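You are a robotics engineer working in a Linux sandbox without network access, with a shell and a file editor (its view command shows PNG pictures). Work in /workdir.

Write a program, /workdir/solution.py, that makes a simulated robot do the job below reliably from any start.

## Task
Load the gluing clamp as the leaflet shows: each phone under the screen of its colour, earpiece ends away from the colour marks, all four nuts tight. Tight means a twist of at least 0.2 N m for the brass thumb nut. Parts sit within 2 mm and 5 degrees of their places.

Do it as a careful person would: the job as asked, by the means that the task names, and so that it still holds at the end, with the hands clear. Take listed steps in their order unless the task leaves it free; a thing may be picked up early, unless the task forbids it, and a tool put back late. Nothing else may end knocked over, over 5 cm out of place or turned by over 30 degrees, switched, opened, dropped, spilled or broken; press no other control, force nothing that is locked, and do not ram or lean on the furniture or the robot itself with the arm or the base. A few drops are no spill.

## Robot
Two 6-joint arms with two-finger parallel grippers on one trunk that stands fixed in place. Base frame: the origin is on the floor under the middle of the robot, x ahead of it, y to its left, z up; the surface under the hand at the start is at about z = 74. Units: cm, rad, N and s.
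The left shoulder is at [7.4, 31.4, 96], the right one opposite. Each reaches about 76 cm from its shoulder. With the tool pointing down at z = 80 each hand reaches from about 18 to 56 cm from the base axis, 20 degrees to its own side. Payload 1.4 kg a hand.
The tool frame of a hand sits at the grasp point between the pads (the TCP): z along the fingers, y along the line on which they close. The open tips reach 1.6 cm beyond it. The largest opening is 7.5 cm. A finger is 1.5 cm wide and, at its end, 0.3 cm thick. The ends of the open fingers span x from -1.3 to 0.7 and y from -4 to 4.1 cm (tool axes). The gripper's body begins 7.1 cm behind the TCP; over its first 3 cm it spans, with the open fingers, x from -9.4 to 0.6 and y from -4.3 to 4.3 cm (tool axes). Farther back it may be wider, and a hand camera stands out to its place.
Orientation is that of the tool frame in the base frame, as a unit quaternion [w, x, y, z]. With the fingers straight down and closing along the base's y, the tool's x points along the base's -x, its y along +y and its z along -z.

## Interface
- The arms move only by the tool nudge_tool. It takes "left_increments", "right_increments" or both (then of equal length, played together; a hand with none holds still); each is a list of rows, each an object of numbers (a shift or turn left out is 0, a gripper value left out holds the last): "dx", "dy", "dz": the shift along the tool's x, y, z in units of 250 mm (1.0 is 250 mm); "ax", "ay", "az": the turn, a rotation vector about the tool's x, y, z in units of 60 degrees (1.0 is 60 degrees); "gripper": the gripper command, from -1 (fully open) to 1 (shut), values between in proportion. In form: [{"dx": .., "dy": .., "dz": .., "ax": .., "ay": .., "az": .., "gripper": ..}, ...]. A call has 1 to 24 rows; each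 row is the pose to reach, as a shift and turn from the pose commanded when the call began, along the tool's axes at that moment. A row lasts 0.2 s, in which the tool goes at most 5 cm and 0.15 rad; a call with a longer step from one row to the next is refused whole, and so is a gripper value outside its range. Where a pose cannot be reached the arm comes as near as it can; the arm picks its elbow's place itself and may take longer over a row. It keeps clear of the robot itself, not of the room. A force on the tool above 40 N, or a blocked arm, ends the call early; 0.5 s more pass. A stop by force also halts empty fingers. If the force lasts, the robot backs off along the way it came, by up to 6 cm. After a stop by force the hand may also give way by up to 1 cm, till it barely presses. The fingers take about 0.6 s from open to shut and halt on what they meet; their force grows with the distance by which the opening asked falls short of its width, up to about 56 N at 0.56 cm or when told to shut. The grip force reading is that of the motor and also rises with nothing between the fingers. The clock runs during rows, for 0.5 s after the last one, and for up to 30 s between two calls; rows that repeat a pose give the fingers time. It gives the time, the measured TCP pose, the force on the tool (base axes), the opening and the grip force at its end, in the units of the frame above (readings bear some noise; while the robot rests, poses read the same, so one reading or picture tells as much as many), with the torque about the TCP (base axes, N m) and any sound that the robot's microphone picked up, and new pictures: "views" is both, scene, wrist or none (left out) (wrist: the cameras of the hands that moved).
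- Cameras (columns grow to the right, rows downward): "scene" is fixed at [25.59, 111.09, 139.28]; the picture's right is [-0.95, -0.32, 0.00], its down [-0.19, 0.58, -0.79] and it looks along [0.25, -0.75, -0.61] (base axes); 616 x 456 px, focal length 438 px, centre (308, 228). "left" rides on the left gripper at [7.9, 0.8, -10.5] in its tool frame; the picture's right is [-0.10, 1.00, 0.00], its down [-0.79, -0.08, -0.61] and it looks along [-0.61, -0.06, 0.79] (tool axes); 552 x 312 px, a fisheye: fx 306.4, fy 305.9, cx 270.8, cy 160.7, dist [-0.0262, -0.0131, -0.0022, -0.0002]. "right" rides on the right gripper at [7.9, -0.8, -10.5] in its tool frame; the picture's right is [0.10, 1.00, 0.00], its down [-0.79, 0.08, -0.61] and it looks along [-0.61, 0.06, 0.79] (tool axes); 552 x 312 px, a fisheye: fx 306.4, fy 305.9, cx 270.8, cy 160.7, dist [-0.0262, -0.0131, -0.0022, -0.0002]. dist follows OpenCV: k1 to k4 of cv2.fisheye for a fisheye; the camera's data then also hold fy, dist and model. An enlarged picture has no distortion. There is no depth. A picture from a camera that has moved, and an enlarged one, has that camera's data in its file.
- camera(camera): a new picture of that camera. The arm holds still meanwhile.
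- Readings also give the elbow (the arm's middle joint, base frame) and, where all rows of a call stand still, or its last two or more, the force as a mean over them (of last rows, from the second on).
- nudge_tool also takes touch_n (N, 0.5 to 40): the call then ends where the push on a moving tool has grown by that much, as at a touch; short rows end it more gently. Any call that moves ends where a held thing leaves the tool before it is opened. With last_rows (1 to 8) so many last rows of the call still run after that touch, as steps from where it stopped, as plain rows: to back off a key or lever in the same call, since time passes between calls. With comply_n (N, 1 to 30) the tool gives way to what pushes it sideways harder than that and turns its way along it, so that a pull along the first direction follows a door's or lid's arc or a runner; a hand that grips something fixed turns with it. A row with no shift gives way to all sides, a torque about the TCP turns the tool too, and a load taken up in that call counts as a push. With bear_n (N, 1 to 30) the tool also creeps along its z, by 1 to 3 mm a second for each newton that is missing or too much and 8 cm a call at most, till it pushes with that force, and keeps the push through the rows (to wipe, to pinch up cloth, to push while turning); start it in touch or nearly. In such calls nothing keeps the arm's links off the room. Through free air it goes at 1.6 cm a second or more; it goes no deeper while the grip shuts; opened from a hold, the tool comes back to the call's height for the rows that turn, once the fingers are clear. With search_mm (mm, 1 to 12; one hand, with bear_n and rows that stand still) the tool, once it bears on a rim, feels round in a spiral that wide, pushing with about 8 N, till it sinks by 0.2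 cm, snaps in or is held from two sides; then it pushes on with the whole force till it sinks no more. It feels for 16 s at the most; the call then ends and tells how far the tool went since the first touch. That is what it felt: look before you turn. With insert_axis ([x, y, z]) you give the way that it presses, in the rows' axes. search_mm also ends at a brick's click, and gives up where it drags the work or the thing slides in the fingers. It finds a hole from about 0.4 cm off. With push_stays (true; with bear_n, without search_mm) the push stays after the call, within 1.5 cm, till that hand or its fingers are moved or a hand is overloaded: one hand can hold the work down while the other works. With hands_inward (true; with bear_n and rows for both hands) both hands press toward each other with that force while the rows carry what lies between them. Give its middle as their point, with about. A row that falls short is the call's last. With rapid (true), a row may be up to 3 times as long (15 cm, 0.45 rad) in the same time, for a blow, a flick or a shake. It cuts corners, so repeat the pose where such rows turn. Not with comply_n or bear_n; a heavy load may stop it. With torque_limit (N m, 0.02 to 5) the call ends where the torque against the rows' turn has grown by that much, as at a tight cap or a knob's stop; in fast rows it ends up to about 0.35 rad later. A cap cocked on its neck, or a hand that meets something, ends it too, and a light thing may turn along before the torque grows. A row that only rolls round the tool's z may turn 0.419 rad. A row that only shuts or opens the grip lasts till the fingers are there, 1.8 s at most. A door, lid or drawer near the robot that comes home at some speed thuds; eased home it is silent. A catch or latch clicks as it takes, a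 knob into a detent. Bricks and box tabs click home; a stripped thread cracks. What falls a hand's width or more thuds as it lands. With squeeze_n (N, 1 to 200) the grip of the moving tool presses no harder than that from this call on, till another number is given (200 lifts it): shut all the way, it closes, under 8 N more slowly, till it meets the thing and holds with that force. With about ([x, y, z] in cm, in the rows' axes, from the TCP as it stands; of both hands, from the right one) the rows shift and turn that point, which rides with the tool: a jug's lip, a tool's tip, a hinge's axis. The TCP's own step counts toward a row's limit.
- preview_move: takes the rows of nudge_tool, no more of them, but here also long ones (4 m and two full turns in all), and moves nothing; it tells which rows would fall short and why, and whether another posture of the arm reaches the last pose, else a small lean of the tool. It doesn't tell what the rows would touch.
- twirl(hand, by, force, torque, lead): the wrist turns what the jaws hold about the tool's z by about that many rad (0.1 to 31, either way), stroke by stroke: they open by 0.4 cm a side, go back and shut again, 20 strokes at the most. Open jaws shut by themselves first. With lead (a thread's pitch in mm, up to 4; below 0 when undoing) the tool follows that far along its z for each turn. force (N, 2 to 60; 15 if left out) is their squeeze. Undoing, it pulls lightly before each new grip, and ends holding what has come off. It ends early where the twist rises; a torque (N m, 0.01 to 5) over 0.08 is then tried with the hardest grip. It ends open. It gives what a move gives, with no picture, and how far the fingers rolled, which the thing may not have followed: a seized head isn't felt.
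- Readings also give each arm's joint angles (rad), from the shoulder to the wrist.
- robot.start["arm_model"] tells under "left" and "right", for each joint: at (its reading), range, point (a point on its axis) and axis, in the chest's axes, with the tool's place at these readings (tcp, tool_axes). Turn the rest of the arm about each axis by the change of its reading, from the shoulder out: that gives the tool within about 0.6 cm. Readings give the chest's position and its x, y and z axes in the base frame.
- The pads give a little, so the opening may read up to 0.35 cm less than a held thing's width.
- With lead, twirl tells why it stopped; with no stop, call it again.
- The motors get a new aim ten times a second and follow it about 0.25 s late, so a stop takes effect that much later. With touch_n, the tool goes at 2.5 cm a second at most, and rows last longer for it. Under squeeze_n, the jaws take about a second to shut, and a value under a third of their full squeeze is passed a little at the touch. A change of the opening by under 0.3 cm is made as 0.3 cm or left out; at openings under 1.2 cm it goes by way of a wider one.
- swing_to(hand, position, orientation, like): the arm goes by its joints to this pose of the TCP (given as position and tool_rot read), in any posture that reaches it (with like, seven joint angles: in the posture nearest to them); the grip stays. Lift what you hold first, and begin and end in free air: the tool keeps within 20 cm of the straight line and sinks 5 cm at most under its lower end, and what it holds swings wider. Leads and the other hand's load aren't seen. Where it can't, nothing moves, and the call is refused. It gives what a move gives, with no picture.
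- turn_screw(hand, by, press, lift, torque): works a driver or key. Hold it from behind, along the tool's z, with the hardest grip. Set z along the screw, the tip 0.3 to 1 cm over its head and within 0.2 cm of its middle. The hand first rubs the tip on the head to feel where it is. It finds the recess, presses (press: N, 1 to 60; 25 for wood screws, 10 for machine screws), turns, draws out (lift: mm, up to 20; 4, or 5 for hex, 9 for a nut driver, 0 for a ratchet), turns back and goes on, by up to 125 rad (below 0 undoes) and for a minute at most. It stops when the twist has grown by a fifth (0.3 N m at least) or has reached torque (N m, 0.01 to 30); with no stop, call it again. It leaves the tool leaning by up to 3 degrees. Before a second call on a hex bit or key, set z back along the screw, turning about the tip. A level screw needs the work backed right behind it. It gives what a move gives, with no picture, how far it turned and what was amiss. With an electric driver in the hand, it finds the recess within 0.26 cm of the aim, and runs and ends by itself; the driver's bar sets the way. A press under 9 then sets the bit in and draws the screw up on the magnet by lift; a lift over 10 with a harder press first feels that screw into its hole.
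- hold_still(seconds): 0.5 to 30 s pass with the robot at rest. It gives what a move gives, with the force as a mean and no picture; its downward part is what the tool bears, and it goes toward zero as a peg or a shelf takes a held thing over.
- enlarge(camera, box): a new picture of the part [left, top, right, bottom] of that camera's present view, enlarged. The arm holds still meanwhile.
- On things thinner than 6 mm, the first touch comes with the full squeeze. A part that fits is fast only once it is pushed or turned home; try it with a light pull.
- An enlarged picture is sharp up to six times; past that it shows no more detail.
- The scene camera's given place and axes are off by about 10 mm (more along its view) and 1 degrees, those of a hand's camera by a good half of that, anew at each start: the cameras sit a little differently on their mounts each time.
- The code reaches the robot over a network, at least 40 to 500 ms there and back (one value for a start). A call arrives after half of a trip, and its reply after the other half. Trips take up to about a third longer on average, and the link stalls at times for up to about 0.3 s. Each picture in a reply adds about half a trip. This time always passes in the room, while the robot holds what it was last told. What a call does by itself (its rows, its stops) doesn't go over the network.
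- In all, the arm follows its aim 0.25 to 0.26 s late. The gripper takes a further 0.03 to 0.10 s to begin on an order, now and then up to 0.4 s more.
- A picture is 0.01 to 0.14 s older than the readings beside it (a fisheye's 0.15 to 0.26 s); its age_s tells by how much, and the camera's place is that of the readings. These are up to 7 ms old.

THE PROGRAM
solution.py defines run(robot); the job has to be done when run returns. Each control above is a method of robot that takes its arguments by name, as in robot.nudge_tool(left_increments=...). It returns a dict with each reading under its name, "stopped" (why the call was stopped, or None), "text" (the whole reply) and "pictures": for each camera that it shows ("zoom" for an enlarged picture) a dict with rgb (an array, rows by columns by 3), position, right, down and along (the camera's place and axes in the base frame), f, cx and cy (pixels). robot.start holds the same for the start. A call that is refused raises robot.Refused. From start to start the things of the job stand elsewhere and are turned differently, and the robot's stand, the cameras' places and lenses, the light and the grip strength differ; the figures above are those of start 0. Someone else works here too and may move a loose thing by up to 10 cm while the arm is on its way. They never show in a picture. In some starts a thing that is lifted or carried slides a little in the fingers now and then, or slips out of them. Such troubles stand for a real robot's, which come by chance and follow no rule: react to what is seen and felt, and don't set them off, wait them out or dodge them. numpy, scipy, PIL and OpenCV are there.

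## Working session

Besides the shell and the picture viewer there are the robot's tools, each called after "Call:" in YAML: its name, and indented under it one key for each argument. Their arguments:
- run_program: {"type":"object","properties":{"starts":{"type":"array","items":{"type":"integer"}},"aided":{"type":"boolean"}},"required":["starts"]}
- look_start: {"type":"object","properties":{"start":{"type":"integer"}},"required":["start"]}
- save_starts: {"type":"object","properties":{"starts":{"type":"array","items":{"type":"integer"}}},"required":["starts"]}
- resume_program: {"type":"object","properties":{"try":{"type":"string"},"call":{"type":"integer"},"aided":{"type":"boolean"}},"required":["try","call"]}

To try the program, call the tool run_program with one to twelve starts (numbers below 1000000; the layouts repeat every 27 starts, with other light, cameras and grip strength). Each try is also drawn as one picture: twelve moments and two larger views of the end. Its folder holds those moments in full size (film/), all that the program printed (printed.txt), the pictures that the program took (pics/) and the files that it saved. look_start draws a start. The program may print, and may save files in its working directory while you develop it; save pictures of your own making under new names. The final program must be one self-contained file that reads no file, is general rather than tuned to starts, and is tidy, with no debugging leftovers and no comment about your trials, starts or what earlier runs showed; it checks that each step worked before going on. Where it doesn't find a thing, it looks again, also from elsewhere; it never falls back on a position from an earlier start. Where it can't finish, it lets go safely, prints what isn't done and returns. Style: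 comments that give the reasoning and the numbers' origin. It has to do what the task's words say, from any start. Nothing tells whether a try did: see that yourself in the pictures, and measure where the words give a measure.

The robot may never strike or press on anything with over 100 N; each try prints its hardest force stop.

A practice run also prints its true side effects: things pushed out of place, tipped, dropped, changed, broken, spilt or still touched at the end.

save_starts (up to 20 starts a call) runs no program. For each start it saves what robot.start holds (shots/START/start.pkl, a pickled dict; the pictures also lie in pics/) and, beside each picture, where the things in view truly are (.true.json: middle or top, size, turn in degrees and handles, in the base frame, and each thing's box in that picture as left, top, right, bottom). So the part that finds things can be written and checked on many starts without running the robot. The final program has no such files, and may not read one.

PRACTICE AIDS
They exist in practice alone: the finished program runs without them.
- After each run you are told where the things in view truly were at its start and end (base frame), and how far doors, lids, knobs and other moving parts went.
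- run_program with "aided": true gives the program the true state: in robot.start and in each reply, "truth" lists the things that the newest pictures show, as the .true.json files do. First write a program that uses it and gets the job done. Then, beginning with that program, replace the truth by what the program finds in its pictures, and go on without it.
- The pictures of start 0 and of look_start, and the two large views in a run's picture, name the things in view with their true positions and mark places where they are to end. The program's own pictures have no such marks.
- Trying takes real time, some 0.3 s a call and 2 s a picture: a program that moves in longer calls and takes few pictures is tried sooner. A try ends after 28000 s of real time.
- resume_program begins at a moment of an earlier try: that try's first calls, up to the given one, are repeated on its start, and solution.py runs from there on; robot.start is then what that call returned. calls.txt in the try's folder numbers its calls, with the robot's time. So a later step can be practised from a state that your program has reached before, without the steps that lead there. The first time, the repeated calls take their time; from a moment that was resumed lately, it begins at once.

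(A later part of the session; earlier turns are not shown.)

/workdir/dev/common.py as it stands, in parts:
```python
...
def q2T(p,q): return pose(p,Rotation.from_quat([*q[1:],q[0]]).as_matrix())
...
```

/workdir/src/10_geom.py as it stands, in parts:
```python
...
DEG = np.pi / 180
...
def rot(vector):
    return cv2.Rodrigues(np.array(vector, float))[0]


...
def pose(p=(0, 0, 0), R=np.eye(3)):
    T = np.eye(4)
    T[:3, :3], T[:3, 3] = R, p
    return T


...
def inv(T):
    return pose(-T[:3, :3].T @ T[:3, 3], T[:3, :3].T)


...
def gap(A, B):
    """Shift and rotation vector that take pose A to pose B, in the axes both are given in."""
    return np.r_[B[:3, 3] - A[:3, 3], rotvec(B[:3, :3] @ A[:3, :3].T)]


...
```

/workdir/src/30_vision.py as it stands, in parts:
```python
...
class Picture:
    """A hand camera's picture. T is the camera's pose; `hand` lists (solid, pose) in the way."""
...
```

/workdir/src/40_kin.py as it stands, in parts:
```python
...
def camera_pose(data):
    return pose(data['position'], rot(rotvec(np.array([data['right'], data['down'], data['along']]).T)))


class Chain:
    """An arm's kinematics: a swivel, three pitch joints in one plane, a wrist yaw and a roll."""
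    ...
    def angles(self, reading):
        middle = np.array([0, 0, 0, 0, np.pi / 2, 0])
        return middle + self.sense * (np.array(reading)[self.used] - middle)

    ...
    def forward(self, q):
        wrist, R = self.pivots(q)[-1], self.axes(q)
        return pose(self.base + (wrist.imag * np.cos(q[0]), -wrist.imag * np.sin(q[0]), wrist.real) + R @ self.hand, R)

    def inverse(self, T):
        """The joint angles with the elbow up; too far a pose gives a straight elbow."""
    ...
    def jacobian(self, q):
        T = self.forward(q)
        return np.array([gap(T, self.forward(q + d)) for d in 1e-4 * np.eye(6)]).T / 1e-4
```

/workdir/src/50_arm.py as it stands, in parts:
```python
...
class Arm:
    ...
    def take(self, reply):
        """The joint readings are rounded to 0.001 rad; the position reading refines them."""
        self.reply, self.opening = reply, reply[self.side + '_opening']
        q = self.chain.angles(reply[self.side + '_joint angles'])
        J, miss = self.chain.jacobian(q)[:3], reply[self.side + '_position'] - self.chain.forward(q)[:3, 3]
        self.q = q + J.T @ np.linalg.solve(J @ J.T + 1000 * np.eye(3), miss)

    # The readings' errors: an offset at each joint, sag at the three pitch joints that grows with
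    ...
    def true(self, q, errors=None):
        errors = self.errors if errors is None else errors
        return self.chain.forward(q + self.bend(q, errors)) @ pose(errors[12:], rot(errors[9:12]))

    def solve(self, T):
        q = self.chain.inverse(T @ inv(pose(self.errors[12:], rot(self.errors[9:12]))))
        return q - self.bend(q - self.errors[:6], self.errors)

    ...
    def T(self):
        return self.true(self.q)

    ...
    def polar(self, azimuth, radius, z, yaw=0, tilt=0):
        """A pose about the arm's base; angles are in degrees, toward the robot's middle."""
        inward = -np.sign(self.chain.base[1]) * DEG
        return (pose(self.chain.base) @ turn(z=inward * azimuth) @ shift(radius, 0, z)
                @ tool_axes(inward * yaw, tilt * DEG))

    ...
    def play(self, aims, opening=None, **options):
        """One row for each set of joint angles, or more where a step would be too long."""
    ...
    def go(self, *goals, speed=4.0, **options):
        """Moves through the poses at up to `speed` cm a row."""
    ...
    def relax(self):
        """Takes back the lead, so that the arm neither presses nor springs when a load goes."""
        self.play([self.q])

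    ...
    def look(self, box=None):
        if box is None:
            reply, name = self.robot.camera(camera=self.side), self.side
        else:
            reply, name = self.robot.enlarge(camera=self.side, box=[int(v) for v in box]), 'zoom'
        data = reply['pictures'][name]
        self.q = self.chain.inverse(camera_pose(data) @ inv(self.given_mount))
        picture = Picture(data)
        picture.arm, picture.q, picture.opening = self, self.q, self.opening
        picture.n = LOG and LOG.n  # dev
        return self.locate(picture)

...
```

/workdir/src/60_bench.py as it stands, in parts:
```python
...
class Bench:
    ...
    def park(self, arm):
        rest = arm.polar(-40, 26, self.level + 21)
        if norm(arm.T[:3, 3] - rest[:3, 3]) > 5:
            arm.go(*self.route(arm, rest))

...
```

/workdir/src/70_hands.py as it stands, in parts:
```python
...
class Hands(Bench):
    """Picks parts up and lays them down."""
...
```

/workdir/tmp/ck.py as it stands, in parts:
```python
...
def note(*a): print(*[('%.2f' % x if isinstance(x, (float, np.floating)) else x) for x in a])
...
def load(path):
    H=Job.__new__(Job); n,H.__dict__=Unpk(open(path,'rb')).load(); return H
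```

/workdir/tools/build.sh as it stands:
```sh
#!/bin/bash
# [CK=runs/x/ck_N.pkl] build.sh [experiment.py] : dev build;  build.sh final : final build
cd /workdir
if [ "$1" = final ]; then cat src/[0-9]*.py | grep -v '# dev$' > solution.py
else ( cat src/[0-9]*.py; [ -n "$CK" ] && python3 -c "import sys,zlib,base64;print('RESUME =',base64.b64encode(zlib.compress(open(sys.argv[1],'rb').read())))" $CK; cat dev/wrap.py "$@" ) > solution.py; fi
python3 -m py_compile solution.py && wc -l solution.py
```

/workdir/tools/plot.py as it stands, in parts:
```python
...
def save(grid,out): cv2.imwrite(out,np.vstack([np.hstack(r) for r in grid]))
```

```bash
cd /workdir && cat tools/plot.py | head -20; python3 -c "import matplotlib; print(matplotlib.__version__)"; cat > tmp/k2.py <<'E'
exec(open('dev/common.py').read())
np.set_printoptions(precision=2,suppress=True,floatmode='fixed',linewidth=200)
def fine(ch,r,side='left'):
    q=ch.angles(r[side+'_joint angles']); T=q2T(r[side+'_position'],r[side+'_tool_rot'])
    W=np.r_[[1/.01]*3,[1/.0006]*3]; J=ch.jacobian(q)*W[:,None]; e=gap(ch.forward(q),T)*W
    return q+np.linalg.solve(J.T@J+np.eye(6)/.0006**2,J.T@e)
out=[]
for run,hi in (('015_start0',300),('015_start1',235),('015_start4',245),('014_start3',999),('014_start1',999),('013_start0',999)):
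    L=pickle.load(open(f'runs/{run}/log.pkl','rb')); ch=Chain(L[0][2],'left'); last=L[0][2]
    for i,(n,k,r,p) in enumerate(L[:hi]):
        rows=k.get('left_increments',[])
        if len(rows)==3 and rows[1]==rows[2] and 'gripper' not in rows[0] and not r['stopped']:
            q0=fine(ch,last); T=lambda w: pose(np.array([w['dx'],w['dy'],w['dz']])*25,rot(np.array([w['ax'],w['ay'],w['az']])*60*DEG))
            amp=(ch.inverse(ch.forward(q0)@inv(T(rows[1]))@T(rows[0]))-q0)/DEG; mv=(fine(ch,r)-q0)/DEG
            out.append(np.r_[amp,mv]); print(run,i,amp[3:],mv)
        if 'left_position' in r: last=r
np.save('tmp/pulses.npy',out)
E
python3 tmp/k2.py | head -150
```

```text
import cv2, numpy as np
def panel(series,w=700,h=150,title=''):
    im=np.full((h,w,3),255,np.uint8); cols=[(200,0,0),(0,0,220),(0,150,0),(150,0,150),(0,150,150),(90,90,90)]
    S=[(np.arange(len(s)),np.asarray(s)) if not isinstance(s,tuple) else (np.asarray(s[0]),np.asarray(s[1])) for s in series]
    x0=min(s[0].min() for s in S);x1=max(s[0].max() for s in S);y0=min(s[1].min() for s in S);y1=max(s[1].max() for s in S)
    f=lambda x,y:(int(45+(x-x0)/(x1-x0+1e-9)*(w-55)),int(h-12-(y-y0)/(y1-y0+1e-9)*(h-24)))
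    for y in np.linspace(y0,y1,5):
        cv2.line(im,f(x0,y),f(x1,y),(220,220,220)); cv2.putText(im,'%.2f'%y,(0,f(x0,y)[1]+4),0,0.38,(0,0,0))
    if y0<0<y1: cv2.line(im,f(x0,0),f(x1,0),(120,120,120))
    for (X,Y),c,s in zip(S,cols,series):
        P=[f(x,y) for x,y in zip(X,Y)]
        if not isinstance(s,tuple):
            for a,b in zip(P,P[1:]): cv2.line(im,a,b,c)
        for a in P: cv2.circle(im,a,2,c,-1)
    cv2.putText(im,title+' x %.2f..%.2f'%(x0,x1),(60,10),0,0.4,(0,0,0))
    return im
def save(grid,out): cv2.imwrite(out,np.vstack([np.hstack(r) for r in grid]))
015_start0 68 [-2.48 -2.90 -0.00] [ 0.03 -0.01 -0.11 -0.18 -0.64 -0.03]
015_start0 69 [-2.11 -1.97 -0.00] [-0.06 -0.02 -0.01 -0.46 -0.25 -0.08]
015_start0 81 [-2.14  1.95 -0.00] [-0.05 -0.11  0.06 -0.42  0.33  0.09]
015_start0 83 [ 1.46 -0.00  0.00] [-0.04 -0.00  0.01 -0.07  0.01 -0.02]
015_start0 84 [ 1.77 -1.76  0.00] [-0.07  0.02 -0.03  0.02 -0.27  0.03]
015_start0 85 [ 1.87 -0.00  0.00] [ 0.16  0.04 -0.05  0.26  0.05  0.02]
015_start0 87 [-1.70  1.59 -0.01] [-0.02  0.01  0.01 -0.29  0.01 -0.01]
015_start0 88 [ 1.68 -0.00 -0.00] [-0.03  0.00 -0.00 -0.04  0.01 -0.01]
015_start0 89 [ 1.89 -0.00 -0.00] [-0.01 -0.01  0.00  0.16  0.00 -0.01]
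015_start0 91 [ 0.00  1.53 -0.00] [ 0.05  0.01 -0.00 -0.00  0.14 -0.03]
015_start0 104 [-3.11 -2.07  0.00] [ 0.02 -0.08 -0.10 -0.72 -0.25  0.03]
015_start0 116 [-3.30  0.00 -0.01] [-0.00 -0.07 -0.02  0.01  0.01 -0.00]
015_start0 117 [-3.44 -1.73 -0.00] [-0.00 -0.03 -0.02 -0.46 -0.12  0.01]
015_start0 118 [-2.70  0.00 -0.00] [-0.03 -0.01  0.02  0.05 -0.03 -0.07]
015_start0 119 [-2.85 -0.00  0.00] [-0.03  0.03 -0.02 -0.38 -0.01  0.05]
015_start0 120 [-2.38  0.00  0.00] [-0.00  0.00  0.04 -0.07 -0.00 -0.00]
015_start0 122 [-2.28  0.00 -0.00] [ 0.05  0.00 -0.00 -0.00  0.02 -0.04]
015_start0 123 [-2.25 -0.00  0.00] [ 0.02  0.03 -0.02 -0.25  0.02  0.07]
015_start0 125 [0.00 1.47 0.00] [ 0.03  0.02  0.00 -0.00  0.17 -0.06]
015_start0 126 [-0.00 -1.81  0.00] [-0.05 -0.01  0.01 -0.01 -0.25  0.05]
015_start0 128 [0.00 1.49 0.00] [ 0.03 -0.01  0.01  0.03  0.26 -0.00]
015_start0 129 [-0.00 -1.69  0.00] [-0.07  0.01  0.00 -0.02 -0.19 -0.02]
015_start0 131 [0.00 1.35 0.00] [ 0.06 -0.00  0.01  0.00  0.08  0.03]
015_start0 144 [-3.95 -2.18 -0.00] [-0.06 -0.04 -0.10 -0.70 -0.24 -0.03]
015_start0 145 [-2.60 -2.01  0.00] [ 0.03 -0.03  0.02 -0.68 -0.35  0.04]
015_start0 146 [2.08 0.00 0.00] [ 0.01  0.05 -0.07  0.58 -0.02  0.00]
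015_start0 147 [-2.31 -0.00  0.00] [-0.09 -0.04  0.01 -0.63 -0.08 -0.03]
015_start0 148 [2.07 0.00 0.00] [-0.11  0.02 -0.03  0.54 -0.03 -0.06]
015_start0 158 [-3.70 -2.48  0.00] [ 0.02 -0.07  0.00  0.05 -0.12  0.01]
015_start0 159 [-3.92  0.00 -0.00] [ 0.17 -0.02 -0.02 -0.46  0.07  0.03]
015_start0 160 [-3.18 -2.39 -0.00] [-0.01  0.00 -0.01 -0.07 -0.12 -0.06]
015_start0 161 [-3.07 -0.00  0.00] [ 0.03 -0.00  0.03 -0.10  0.03  0.02]
015_start0 162 [-2.99  0.00 -0.00] [ 0.06 -0.01 -0.01 -0.03 -0.03  0.03]
015_start0 174 [-5.40 -2.91  0.01] [-0.18 -0.10 -0.04 -0.92 -0.36 -0.06]
015_start0 175 [-4.79 -0.00 -0.00] [ 0.03  0.03 -0.01 -0.65 -0.15  0.01]
015_start0 176 [-3.73 -0.00  0.00] [ 0.07  0.01  0.01 -0.83  0.03  0.03]
015_start0 187 [-5.62 -2.25  0.00] [-0.02 -0.12  0.43 -1.47 -0.41  0.05]
015_start0 188 [-3.96 -0.00 -0.00] [ 0.14  0.08 -0.01 -1.09 -0.11 -0.04]
015_start0 189 [ 1.81  0.00 -0.00] [-0.02 -0.04 -0.00  0.47 -0.06  0.05]
015_start0 190 [-2.74  0.00  0.00] [ 0.09 -0.00  0.03 -0.68  0.02  0.03]
015_start0 191 [2.07 1.64 0.00] [ 0.03 -0.01  0.02  0.75  0.12 -0.05]
015_start0 204 [-4.52  2.76 -0.01] [ 0.08 -0.09  0.05 -1.72  0.65 -0.02]
015_start0 205 [ 1.94  1.51 -0.00] [ 0.04 -0.00  0.05 -0.21  0.07  0.02]
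015_start0 206 [2.51 1.51 0.00] [ 0.03  0.00 -0.01 -0.00  0.01  0.01]
015_start0 207 [ 2.64 -0.00 -0.00] [ 0.01 -0.04  0.08 -0.02 -0.00  0.01]
015_start0 208 [ 2.79  1.60 -0.00] [ 0.08  0.05 -0.08  0.02  0.00  0.04]
015_start0 210 [ 2.66 -0.00  0.00] [ 0.02 -0.02  0.04  0.02  0.00  0.07]
015_start0 211 [ 2.76 -0.00  0.00] [-0.05 -0.01  0.02  0.01 -0.02 -0.08]
015_start0 212 [ 2.85 -0.00  0.00] [ 0.07  0.01 -0.02  0.07 -0.03  0.03]
015_start0 213 [ 2.78  0.00 -0.00] [-0.00 -0.03  0.04  0.38  0.04 -0.00]
015_start0 214 [ 2.28  0.00 -0.00] [-0.09  0.00  0.00  0.27 -0.00 -0.04]
015_start0 216 [-2.36  0.00 -0.00] [-0.00  0.03  0.01 -0.51 -0.03  0.00]
015_start0 217 [ 2.66 -0.00 -0.00] [-0.01 -0.03 -0.02  0.36  0.03 -0.01]
015_start0 231 [-3.54  2.63 -0.01] [ 0.21 -0.08 -0.03 -0.82  0.36  0.06]
015_start0 243 [-3.33  1.81  1.82] [ 0.14 -0.10  0.08 -0.25  0.13  0.30]
015_start0 244 [-2.78 -0.00  0.00] [ 0.02 -0.02 -0.05 -0.47  0.01  0.01]
015_start0 251 [-3.72  2.46 -0.01] [ 0.11 -0.09 -0.01 -0.85  0.18 -0.00]
015_start0 252 [0.00 2.01 0.00] [ 0.06 -0.01  0.01 -0.14  0.04  0.03]
015_start0 253 [2.19 2.13 0.00] [-0.01  0.01 -0.03  0.28  0.29 -0.07]
015_start0 254 [-2.29 -0.00  0.00] [ 0.10 -0.02  0.05 -0.01  0.12  0.10]
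015_start0 255 [-2.40 -1.98  0.00] [ 0.03  0.01 -0.06  0.02 -0.11 -0.04]
015_start0 257 [-2.56  0.00 -0.00] [ 0.03 -0.02  0.08 -0.07  0.05  0.02]
015_start0 259 [-2.58  0.00 -0.00] [-0.10  0.00 -0.00 -0.00 -0.01 -0.05]
015_start0 261 [-2.59  0.00 -0.00] [-0.04  0.03 -0.00 -0.03  0.01 -0.02]
015_start0 263 [-2.59 -0.00 -0.00] [ 0.01  0.00 -0.01 -0.00 -0.00  0.01]
015_start0 276 [-4.03  3.30 -0.01] [ 0.13 -0.02 -0.13 -0.88  0.73  0.05]
015_start0 288 [-3.91 -2.39 -0.01] [-0.13 -0.10 -0.04 -0.80 -0.47 -0.04]
015_start0 290 [2.27 2.03 0.01] [-0.12  0.01  0.05  0.99  0.14 -0.00]
015_start0 291 [-3.72 -2.02  0.00] [-0.04  0.01 -0.08 -0.75 -0.48 -0.06]
015_start0 292 [ 1.88  2.22 -0.00] [0.10 0.02 0.01 0.48 0.44 0.02]
015_start0 293 [-3.09 -0.00 -0.00] [ 0.01 -0.01  0.01 -0.76  0.08  0.00]
015_start0 294 [ 2.23 -1.87 -0.00] [-0.03  0.00 -0.03  0.55 -0.31  0.06]
015_start0 296 [-2.85  1.98 -0.00] [ 0.01 -0.01  0.05 -0.62  0.11  0.00]
015_start0 297 [ 1.97 -0.00 -0.00] [-0.01 -0.05  0.05  0.63  0.06 -0.07]
015_start0 298 [-2.71 -0.00 -0.00] [ 0.02  0.06 -0.14 -0.59  0.03  0.02]
015_start0 299 [ 1.79  0.00 -0.00] [-0.03 -0.05  0.13  0.15 -0.01 -0.02]
015_start1 86 [-4.08  0.00  0.00] [-0.03 -0.03  0.08 -0.83 -0.01 -0.02]
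015_start1 87 [-2.76  0.00  0.00] [-0.02 -0.04  0.00 -0.44  0.02 -0.01]
015_start1 88 [-2.05 -0.00  0.00] [-0.04  0.02 -0.01 -0.37  0.01 -0.01]
015_start1 96 [0.00 0.00 0.00] [ 0.01  0.04 -0.06  0.20  0.05 -0.05]
015_start1 100 [-3.05 -1.93  0.00] [ 0.02 -0.11  0.19 -1.08 -0.14  0.01]
015_start1 101 [ 1.41 -1.74 -0.00] [-0.02  0.08 -0.13  0.32 -0.13 -0.01]
015_start1 102 [-1.73 -0.00 -0.00] [ 0.06 -0.01  0.02 -0.37  0.06  0.03]
015_start1 103 [ 1.36 -1.62 -0.00] [ 0.01  0.04 -0.06  0.06 -0.07 -0.05]
015_start1 104 [1.34 0.00 0.00] [ 0.02 -0.02  0.05 -0.00 -0.01  0.01]
015_start1 106 [ 1.51 -0.00 -0.00] [ 0.01  0.03 -0.01  0.05 -0.00  0.00]
015_start1 108 [ 1.49 -0.00 -0.00] [-0.01  0.02 -0.03  0.20 -0.03 -0.01]
015_start1 109 [-1.46 -0.00  0.00] [ 0.03 -0.09  0.18 -0.29  0.03  0.02]
015_start1 110 [1.54 0.00 0.00] [-0.02  0.12 -0.20  0.21  0.04 -0.01]
015_start1 122 [-4.81 -2.51  0.00] [-0.03 -0.03  0.10 -1.59 -0.45  0.02]
015_start1 123 [-2.06 -0.00  0.00] [ 0.10  0.03  0.00 -0.12  0.03 -0.01]
015_start1 124 [-1.97 -0.00  0.00] [-0.17  0.03  0.03 -0.40 -0.09 -0.08]
015_start1 136 [-2.63 -2.06  0.00] [ 0.00  0.05  0.02 -0.82 -0.43  0.04]
015_start1 137 [-0.00  1.50  0.00] [ 0.02  0.00 -0.00  0.00  0.05  0.01]
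015_start1 138 [-0.00  1.62  0.00] [ 0.06  0.01 -0.01 -0.01  0.07 -0.03]
015_start1 151 [-3.09 -2.21 -0.00] [-0.01  0.02 -0.02 -0.75 -0.25  0.06]
015_start1 164 [-2.94 -0.00  0.00] [-0.01 -0.00  0.00 -0.79  0.01 -0.09]
015_start1 165 [-1.77  0.00 -0.00] [-0.01  0.01 -0.00 -0.01  0.01  0.11]
015_start1 166 [-1.88  0.00 -0.00] [-0.02  0.01 -0.02 -0.18 -0.01 -0.07]
015_start1 180 [-2.58  3.00 -0.00] [ 0.01 -0.02  0.02 -0.60  0.56 -0.05]
015_start1 181 [-0.00  2.09 -0.00] [ 0.06  0.01 -0.03 -0.04  0.30  0.03]
015_start1 193 [-2.05 -0.00  0.00] [ 0.08 -0.00  0.02 -0.42  0.10  0.09]
015_start1 194 [ 0.00 -1.73 -0.00] [ 0.04 -0.03  0.05 -0.08 -0.06 -0.04]
015_start1 207 [-2.95  3.57  0.00] [ 0.13 -0.05  0.00 -0.71  0.89  0.08]
015_start1 208 [-0.00  2.18 -0.00] [ 0.05 -0.00 -0.01  0.24  0.21  0.04]
015_start1 209 [-1.88  0.00  0.00] [-0.00 -0.09  0.13 -0.33  0.03 -0.08]
015_start1 223 [-2.52  0.00 -0.00] [ 0.07 -0.03 -0.00 -0.53  0.07 -0.10]
015_start1 224 [-1.71 -0.00  0.00] [-0.01  0.04 -0.03 -0.24 -0.00 -0.01]
015_start1 226 [ 1.44  0.00 -0.00] [ 0.05 -0.04  0.07  0.01  0.01 -0.03]
015_start4 49 [-3.02 -2.41 -0.00] [-0.04 -0.07 -0.05 -1.11 -0.23 -0.11]
015_start4 50 [ 0.00 -2.15 -0.00] [-0.04  0.09 -0.03  0.02 -0.26 -0.01]
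015_start4 62 [-5.18  2.32  0.00] [ 0.14 -0.10  0.12 -1.07  0.20  0.03]
015_start4 63 [-3.66  2.06  0.00] [ 0.15 -0.02 -0.01 -0.10  0.06  0.02]
015_start4 64 [-3.56  2.00  0.00] [ 0.04 -0.04  0.10 -0.27  0.05  0.01]
015_start4 65 [-3.23  2.08  0.00] [ 0.03  0.01 -0.01 -0.01  0.11  0.01]
015_start4 66 [-3.33  1.99  0.00] [-0.06 -0.00  0.01 -0.03 -0.01 -0.03]
015_start4 68 [-3.14  2.28  0.00] [ 0.00 -0.00  0.01  0.01 -0.00  0.00]
015_start4 69 [-3.60  2.38  0.00] [-0.05  0.00 -0.02 -0.04  0.07  0.03]
015_start4 70 [-3.68  2.47 -0.00] [-0.01  0.01  0.00 -0.01  0.00 -0.00]
015_start4 71 [-3.80  2.59 -0.00] [ 0.01 -0.01  0.07 -0.76  0.27 -0.01]
015_start4 72 [-2.46  0.00 -0.00] [-0.04  0.02 -0.02 -0.02  0.01 -0.02]
015_start4 84 [-3.63 -2.36 -0.00] [-0.14 -0.05 -0.07 -0.96 -0.42 -0.12]
015_start4 95 [-5.05  0.00  0.00] [-0.02 -0.01 -0.04 -0.99 -0.03  0.05]
015_start4 96 [-3.34 -0.00 -0.00] [-0.09 -0.01  0.01 -0.53 -0.04 -0.04]
015_start4 108 [-5.43  3.60  0.02] [ 0.13 -0.05  0.13 -0.91  0.78  0.11]
015_start4 109 [-4.39 -0.00  0.00] [ 0.00 -0.03  0.04 -0.93  0.10  0.01]
015_start4 121 [-3.92  3.72  0.00] [ 0.22 -0.07  0.10 -0.56  0.89  0.07]
015_start4 122 [-3.28 -0.00 -0.00] [ 0.04 -0.07  0.12 -0.92  0.07  0.01]
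015_start4 123 [2.20 0.00 0.00] [ 0.03  0.02  0.01  0.98 -0.03 -0.03]
015_start4 124 [-3.25 -0.00  0.00] [ 0.00  0.03 -0.03 -0.49  0.07 -0.01]
015_start4 136 [-4.74  3.49  0.01] [ 0.08 -0.06  1.18 -1.66  0.95  0.05]
015_start4 137 [-2.97 -0.00  0.00] [ 0.02  0.01  0.23 -0.57  0.02  0.01]
015_start4 138 [1.74 0.00 0.00] [ 0.09  0.03 -0.02  0.20  0.04 -0.04]
015_start4 149 [-5.07 -0.00 -0.00] [-0.02 -0.06 -0.00  0.02 -0.11 -0.06]
015_start4 150 [-5.21  0.00 -0.00] [-0.03 -0.04 -0.01 -0.98  0.01 -0.01]
015_start4 151 [-3.60  0.00  0.00] [-0.05 -0.01  0.04 -0.85 -0.06  0.02]
015_start4 162 [-5.33  3.71  0.01] [ 0.16 -0.05  0.01 -0.73  0.96  0.06]
015_start4 163 [-4.61 -0.00  0.00] [ 0.05 -0.01  0.00 -0.45 -0.03 -0.02]
015_start4 164 [-3.80 -0.00 -0.00] [ 0.08 -0.01  0.01 -0.73 -0.08  0.03]
015_start4 176 [-4.76 -0.00  0.01] [-0.04 -0.12  0.53 -1.15 -0.11 -0.00]
015_start4 177 [-3.08  0.00  0.00] [ 0.03 -0.00  0.36 -0.65  0.03 -0.05]
015_start4 178 [ 1.89  0.00 -0.00] [-0.00  0.03 -0.07  0.04 -0.00  0.06]
015_start4 179 [ 1.98 -0.00 -0.00] [-0.01 -0.03  0.11 -0.06 -0.02 -0.00]
015_start4 180 [ 2.29 -0.00 -0.00] [ 0.04 -0.00  0.00  0.02  0.11  0.01]
015_start4 194 [-0.01  3.88 -0.00] [ 0.10 -0.06 -0.05  0.10  0.96  0.07]
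015_start4 195 [-3.10 -0.00  0.00] [ 0.01 -0.03  0.01 -1.35 -0.04  0.03]
015_start4 196 [ 3.37  0.00 -0.00] [ 0.06  0.02  0.01  0.42 -0.03 -0.02]
015_start4 197 [2.73 0.00 0.00] [-0.02  0.00  0.01  0.71 -0.02  0.01]
015_start4 209 [-3.13  2.57 -0.00] [ 0.08 -0.10  0.28 -1.33  0.28 -0.03]
015_start4 210 [2.95 0.00 0.00] [ 0.04 -0.03  0.04  1.07 -0.02  0.03]Traceback (most recent call last):
  File "<string>", line 1, in <module>
    import matplotlib; print(matplotlib.__version__)
    ^^^^^^^^^^^^^^^^^
ModuleNotFoundError: No module named 'matplotlib'
Exception ignored on flushing sys.stdout:
BrokenPipeError: [Errno 32] Broken pipe
```

```bash
cd /workdir && head -50 dev/e2.py dev/e3.py dev/e4.py | cut -c1-220
```

```text
==> dev/e2.py <==
def experiment(robot):
    L=Arm2(robot,'left'); Rr=Arm2(robot,'right')
    L.swing((30,45,92),ori()); L.show('sw')
    def look(A,p,R,boxes=()):
        r=A.jmove(p,R,views='wrist'); A.show(str(len(robot.L)-1))
        if r is None: return
        for b in boxes: A.zoom(b)
    top=[(0,0,190,130),(180,0,370,130),(360,0,550,130)]
    mid=[(190,90,370,220)]
    look(L,(46,30,88),ori(0,0),[(90,20,270,150),(250,0,450,140),(190,100,370,230),(90,100,230,200),(350,30,480,180)])
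    look(L,(50,38,84),ori(0,0),[(150,0,400,130),(190,90,370,220)])
    look(L,(50,22,84),ori(0,0),[(150,0,400,130),(190,90,370,220)])
    look(L,(51,34,86),ori(90,0),top+mid)
    look(L,(51,26,86),ori(-90,0),top+mid)
    look(L,(40,30,86),ori(0,0),top)
    look(L,(30,30,84),ori(0,0),top)
    look(L,(38,51,85),ori(0,0),[(170,0,380,190)])
    look(L,(38,51,80),ori(60,20),[(100,0,450,200),(190,40,370,170)])
    look(L,(37,61,85),ori(0,0),[(170,0,380,190)])
    look(L,(38,72,85),ori(-20,0),[(170,0,380,190)])
    look(L,(48,51,85),ori(0,0),[(170,0,380,190)])
    look(L,(38,30,90),ori(0,0))
    look(L,(38,9,85),ori(0,0),[(170,0,380,190)])
    look(L,(32,9,81),ori(0,35),[(170,80,380,230)])
    look(L,(30,40,92),ori(0,0))
    # friction: slow ramps with reversals
    L.swing((48,30,86),ori(0,5))
    for ax in range(3):
        for d in [0.3]*5+[-0.3]*10+[0.3]*5:
            v=np.zeros(3); v[ax]=d
            L.path([(L.p+v,L.R)]*2); L.show('f%d'%ax)
    for ax in range(3):
        for d in [1]*4+[-1]*8+[1]*4:
            v=np.zeros(3); v[ax]=np.radians(d)
            L.path([(L.p,rv(v)@L.R)]*2); L.show('r%d'%ax)

==> dev/e3.py <==
def experiment(robot):
    L=Arm2(robot,'left'); Rr=Arm2(robot,'right')
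    Rr.swing((25,-35,95),ori())
    L.swing((30,45,92),ori()); L.show('sw')
    def look(A,p,R,boxes=()):
        r=A.jmove(p,R,views='wrist'); A.show(str(len(robot.L)-1))
        if r is None: return
        for b in boxes: A.zoom(b)
    look(L,(46,30,88),ori(0,0))
    look(L,(46,30,80),ori(0,10),[(0,0,552,312),(230,60,330,160),(140,60,240,160),(320,60,420,160)])
    look(L,(46,30,86),ori(0,10))
    look(L,(36,51,85),ori(0,0))
    look(L,(30,51,78.5),ori(0,25),[(180,90,290,200),(270,90,380,200)])
    look(L,(30,30,86),ori(0,25))
    look(L,(30,9,86),ori(0,25))
    look(L,(29,9,79),ori(0,40),[(160,60,380,280)])
    look(L,(30,9,86),ori(0,25))
    look(L,(37,17,86),ori(-90,0))
    look(L,(37,18,80),ori(-90,30),[(100,40,450,312)])
    look(L,(37,25,88),ori(0,0))
    look(L,(47.7,43.2,86),ori(0,0),[(170,0,380,210)])
    look(L,(47.7,43.2,80),ori(0,0),[(170,50,380,260)])
    L.path([(L.p,L.R)]*5,grip=1,squeeze_n=20,views='both'); L.show('grip')
    for i in range(8):
        L.path([(L.p-[0.5,0,0],L.R)]*2); L.show('pull')
    L.path([(L.p,L.R)],views='both')
    L.path([(L.p+[0.5,0,0],L.R)]*5,grip=-1)
    look(L,(46,43,88),ori(0,0))

==> dev/e4.py <==
def experiment(robot):
    L=Arm2(robot,'left'); Rr=Arm2(robot,'right')
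    Rr.swing((25,-35,95),ori())
    L.swing((35,45,92),ori()); L.show('sw')
    def look(A,p,R,boxes=()):
        r=A.jmove(p,R,views='wrist'); A.show(str(len(robot.L)-1))
        if r is None: return
        for b in boxes: A.zoom(b)
    look(L,(47.7,43.2,86),ori(0,0),[(170,0,380,210)])
    look(L,(48.5,43.2,80.5),ori(0,0),[(170,50,380,260)])
    L.path([(L.p,L.R)]*5,grip=1,squeeze_n=20,views='both'); L.show('grip')
    L.zoom((200,80,350,230))
    for i in range(10):
        L.path([(L.p-[1,0,0],L.R)]*2); L.show('pull')
    L.path([(L.p,L.R)],views='both')
    L.path([(L.p+[2,0,0],L.R),(L.p+[4,0,0],L.R),(L.p+[6,0,0],L.R)])
    L.path([(L.p,L.R)]*5,grip=-1)
    look(L,(44,43,88),ori(0,0))
```

```bash
cd /workdir && python3 - <<'E'
import re
s=open('src/50_arm.py').read()
s=s.replace('''        """The joint readings are rounded to 0.001 rad; the position reading refines them."""
        self.reply, self.opening = reply, reply[self.side + '_opening']
        q = self.chain.angles(reply[self.side + '_joint angles'])
        J, miss = self.chain.jacobian(q)[:3], reply[self.side + '_position'] - self.chain.forward(q)[:3, 3]
        self.q = q + J.T @ np.linalg.solve(J @ J.T + 1000 * np.eye(3), miss)
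''','''        """The readings of the angles are good to 0.0006 rad; those of the position, to 0.01 cm, refine them."""
        self.reply, self.opening = reply, reply[self.side + '_opening']
        q, (w, x, y, z) = self.chain.angles(reply[self.side + '_joint angles']), reply[self.side + '_tool_rot']
        read = pose(reply[self.side + '_position'], Rotation.from_quat((x, y, z, w)).as_matrix())
        weights = np.repeat((0.0006 / 0.01, 1), 3)
        J, miss = self.chain.jacobian(q) * weights[:, None], gap(self.chain.forward(q), read) * weights
        self.q = q + np.linalg.solve(J.T @ J + np.eye(6), J.T @ miss)
''')
s=s.replace('''        data = reply['pictures'][name]
        self.q = self.chain.inverse(camera_pose(data) @ inv(self.given_mount))
        picture = Picture(data)
''','''        picture = Picture(reply['pictures'][name])
''')
open('src/50_arm.py','w').write(s)
E
cat > dev/x6.py <<'E'
def experiment(robot):
    H = Hands(robot); L = H.left; H.park(H.right)
    for r, tilt in ((45, 0), (52, 30)):
        L.go(L.polar(0, r, 90, 0, tilt)); L.go(L.polar(0, r, 87, 0, tilt)); q0 = L.q
        if tilt == 0:
            for j in (3, 4, 1):
                L.relax(); q1 = L.q; st = 0.2 if j > 1 else 0.3
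                for a in list(np.arange(2, 14) * st) + list(np.arange(9, -10, -1) * st):
                    L.play([q1 + np.eye(6)[j] * a * DEG]); note('stair', j, '%.2f' % a, (L.q - q1) / DEG)
        for name, back, prof in (('hop3', np.array([-1.5, -3, -2.5, 3, 2.5, 2.5]), [1, 1, .75, .5, .25, 0, 0, 0]),
                                 ('ease', np.array([-1.5, -3, -2.5, 3, 2.5, 2.5]), [1, 1, .9, .7, .45, .22, .07, 0, 0, 0]),
                                 ('step', np.array([-1.5, -3, -2.5, 3, 2.5, 2.5]), [1, 1, 1, 0, 0, 0])):
            for d in (0, 0, 0, 0.15, 0.3, 0.45, 0.1, -0.2, -0.4):
                goal = q0 + d * DEG
                L.play([goal - np.sign(back) * L.LAG + p * (back * DEG + 2 * np.sign(back) * L.LAG) for p in prof])
                note(name, '%.2f' % d, (L.q - goal) / DEG, gap(L.true(goal), L.T)[:3])
E
tools/build.sh dev/x6.py
```

```text
1653 solution.py
```

Call:
run_program:
  starts: [0,4]

```text
start 0: the program ran to its end; ended at 240 s after 157 calls; force stops 0; side effects: none; picture: runs/016_start0/film.png
truly, at the start (base frame, cm): gluing clamp bed middle [51.7, 30.0, 77.6], turned -90.0 degrees; open white phone middle [35.2, 60.7, 74.8], turned 94.0 degrees; white replacement screen middle [37.1, 9.0, 75.4], turned -90.0 degrees; orange foam pad middle [53.3, 69.0, 74.8], turned -90.0 degrees; black platen middle [53.3, 9.0, 74.8], turned -90.0 degrees; open gold phone middle [37.1, 51.0, 74.8], turned -90.0 degrees; gold replacement screen middle [37.1, -9.0, 75.4], turned -90.0 degrees; orange foam pad middle [49.4, 59.3, 74.8], turned -102.0 degrees; black platen middle [59.9, -4.4, 74.8], turned 83.0 degrees; open blue phone middle [35.8, 73.0, 74.8], turned -110.0 degrees; blue replacement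 screen middle [37.1, 0.0, 75.4], turned -90.0 degrees; orange foam pad middle [53.3, 51.0, 74.8], turned -90.0 degrees; black platen middle [54.3, -18.8, 74.6], turned 160.0 degrees; red clamp bar middle [39.5, 30.0, 74.9], turned -90.0 degrees; red clamp bar middle [34.9, 30.0, 74.9], turned -90.0 degrees; brass thumb nut middle [28.2, 40.0, 75.1], turned -109.0 degrees
truly, at the end (base frame, cm): gluing clamp bed middle [51.7, 30.0, 77.6], turned -90.0 degrees; open white phone middle [35.2, 60.7, 74.8], turned 94.0 degrees; white replacement screen middle [37.1, 9.0, 75.4], turned -90.0 degrees; orange foam pad middle [53.3, 69.0, 74.8], turned -90.0 degrees; black platen middle [53.3, 9.0, 74.8], turned -90.0 degrees; open gold phone middle [37.1, 51.0, 74.8], turned -90.0 degrees; gold replacement screen middle [37.1, -9.0, 75.4], turned -90.0 degrees; orange foam pad middle [49.4, 59.3, 74.8], turned -102.0 degrees; black platen middle [59.9, -4.4, 74.8], turned 83.0 degrees; open blue phone middle [35.8, 73.0, 74.8], turned -110.0 degrees; blue replacement screen middle [37.1, 0.0, 75.4], turned -90.0 degrees; orange foam pad middle [53.3, 51.0, 74.8], turned -90.0 degrees; black platen middle [54.3, -18.8, 74.6], turned 160.0 degrees; red clamp bar middle [39.5, 30.0, 74.9], turned -90.0 degrees; red clamp bar middle [34.9, 30.0, 74.9], turned -90.0 degrees; brass thumb nut middle [28.2, 40.0, 75.1], turned -109.0 degrees

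start 4: the program ran to its end; ended at 257 s after 157 calls; force stops 0; side effects: none; picture: runs/016_start4/film.png
truly, at the start (base frame, cm): gluing clamp bed middle [56.7, 20.0, 77.6], turned -90.0 degrees; open white phone middle [36.6, 48.3, 74.8], turned 90.0 degrees; white replacement screen middle [42.1, -1.0, 75.4], turned -90.0 degrees; orange foam pad middle [58.3, 59.0, 74.8], turned -90.0 degrees; black platen middle [58.3, -1.0, 74.8], turned -90.0 degrees; open gold phone middle [42.1, 41.0, 74.8], turned -90.0 degrees; gold replacement screen middle [42.1, -19.0, 75.4], turned -90.0 degrees; orange foam pad middle [58.3, 50.0, 74.8], turned -90.0 degrees; black platen middle [65.0, -11.1, 74.8], turned -85.0 degrees; open blue phone middle [37.0, 64.2, 74.8], turned 158.0 degrees; blue replacement screen middle [42.1, -10.0, 75.4], turned -90.0 degrees; orange foam pad middle [58.3, 41.0, 74.8], turned -90.0 degrees; black platen middle [51.9, -20.8, 74.8], turned 16.0 degrees; red clamp bar middle [44.5, 20.0, 74.9], turned -90.0 degrees; red clamp bar middle [39.9, 20.0, 74.9], turned -90.0 degrees; brass thumb nut middle [32.0, 31.8, 74.7], turned 42.0 degrees
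truly, at the end (base frame, cm): gluing clamp bed middle [56.7, 20.0, 77.6], turned -90.0 degrees; open white phone middle [36.6, 48.3, 74.8], turned 90.0 degrees; white replacement screen middle [42.1, -1.0, 75.4], turned -90.0 degrees; orange foam pad middle [58.3, 59.0, 74.8], turned -90.0 degrees; black platen middle [58.3, -1.0, 74.8], turned -90.0 degrees; open gold phone middle [42.1, 41.0, 74.8], turned -90.0 degrees; gold replacement screen middle [42.1, -19.0, 75.4], turned -90.0 degrees; orange foam pad middle [58.3, 50.0, 74.8], turned -90.0 degrees; black platen middle [65.0, -11.1, 74.8], turned -85.0 degrees; open blue phone middle [37.0, 64.2, 74.8], turned 158.0 degrees; blue replacement screen middle [42.1, -10.0, 75.4], turned -90.0 degrees; orange foam pad middle [58.3, 41.0, 74.8], turned -90.0 degrees; black platen middle [51.9, -20.8, 74.8], turned 16.0 degrees; red clamp bar middle [44.5, 20.0, 74.9], turned -90.0 degrees; red clamp bar middle [39.9, 20.0, 74.9], turned -90.0 degrees; brass thumb nut middle [32.0, 31.8, 74.7], turned 42.0 degrees
```

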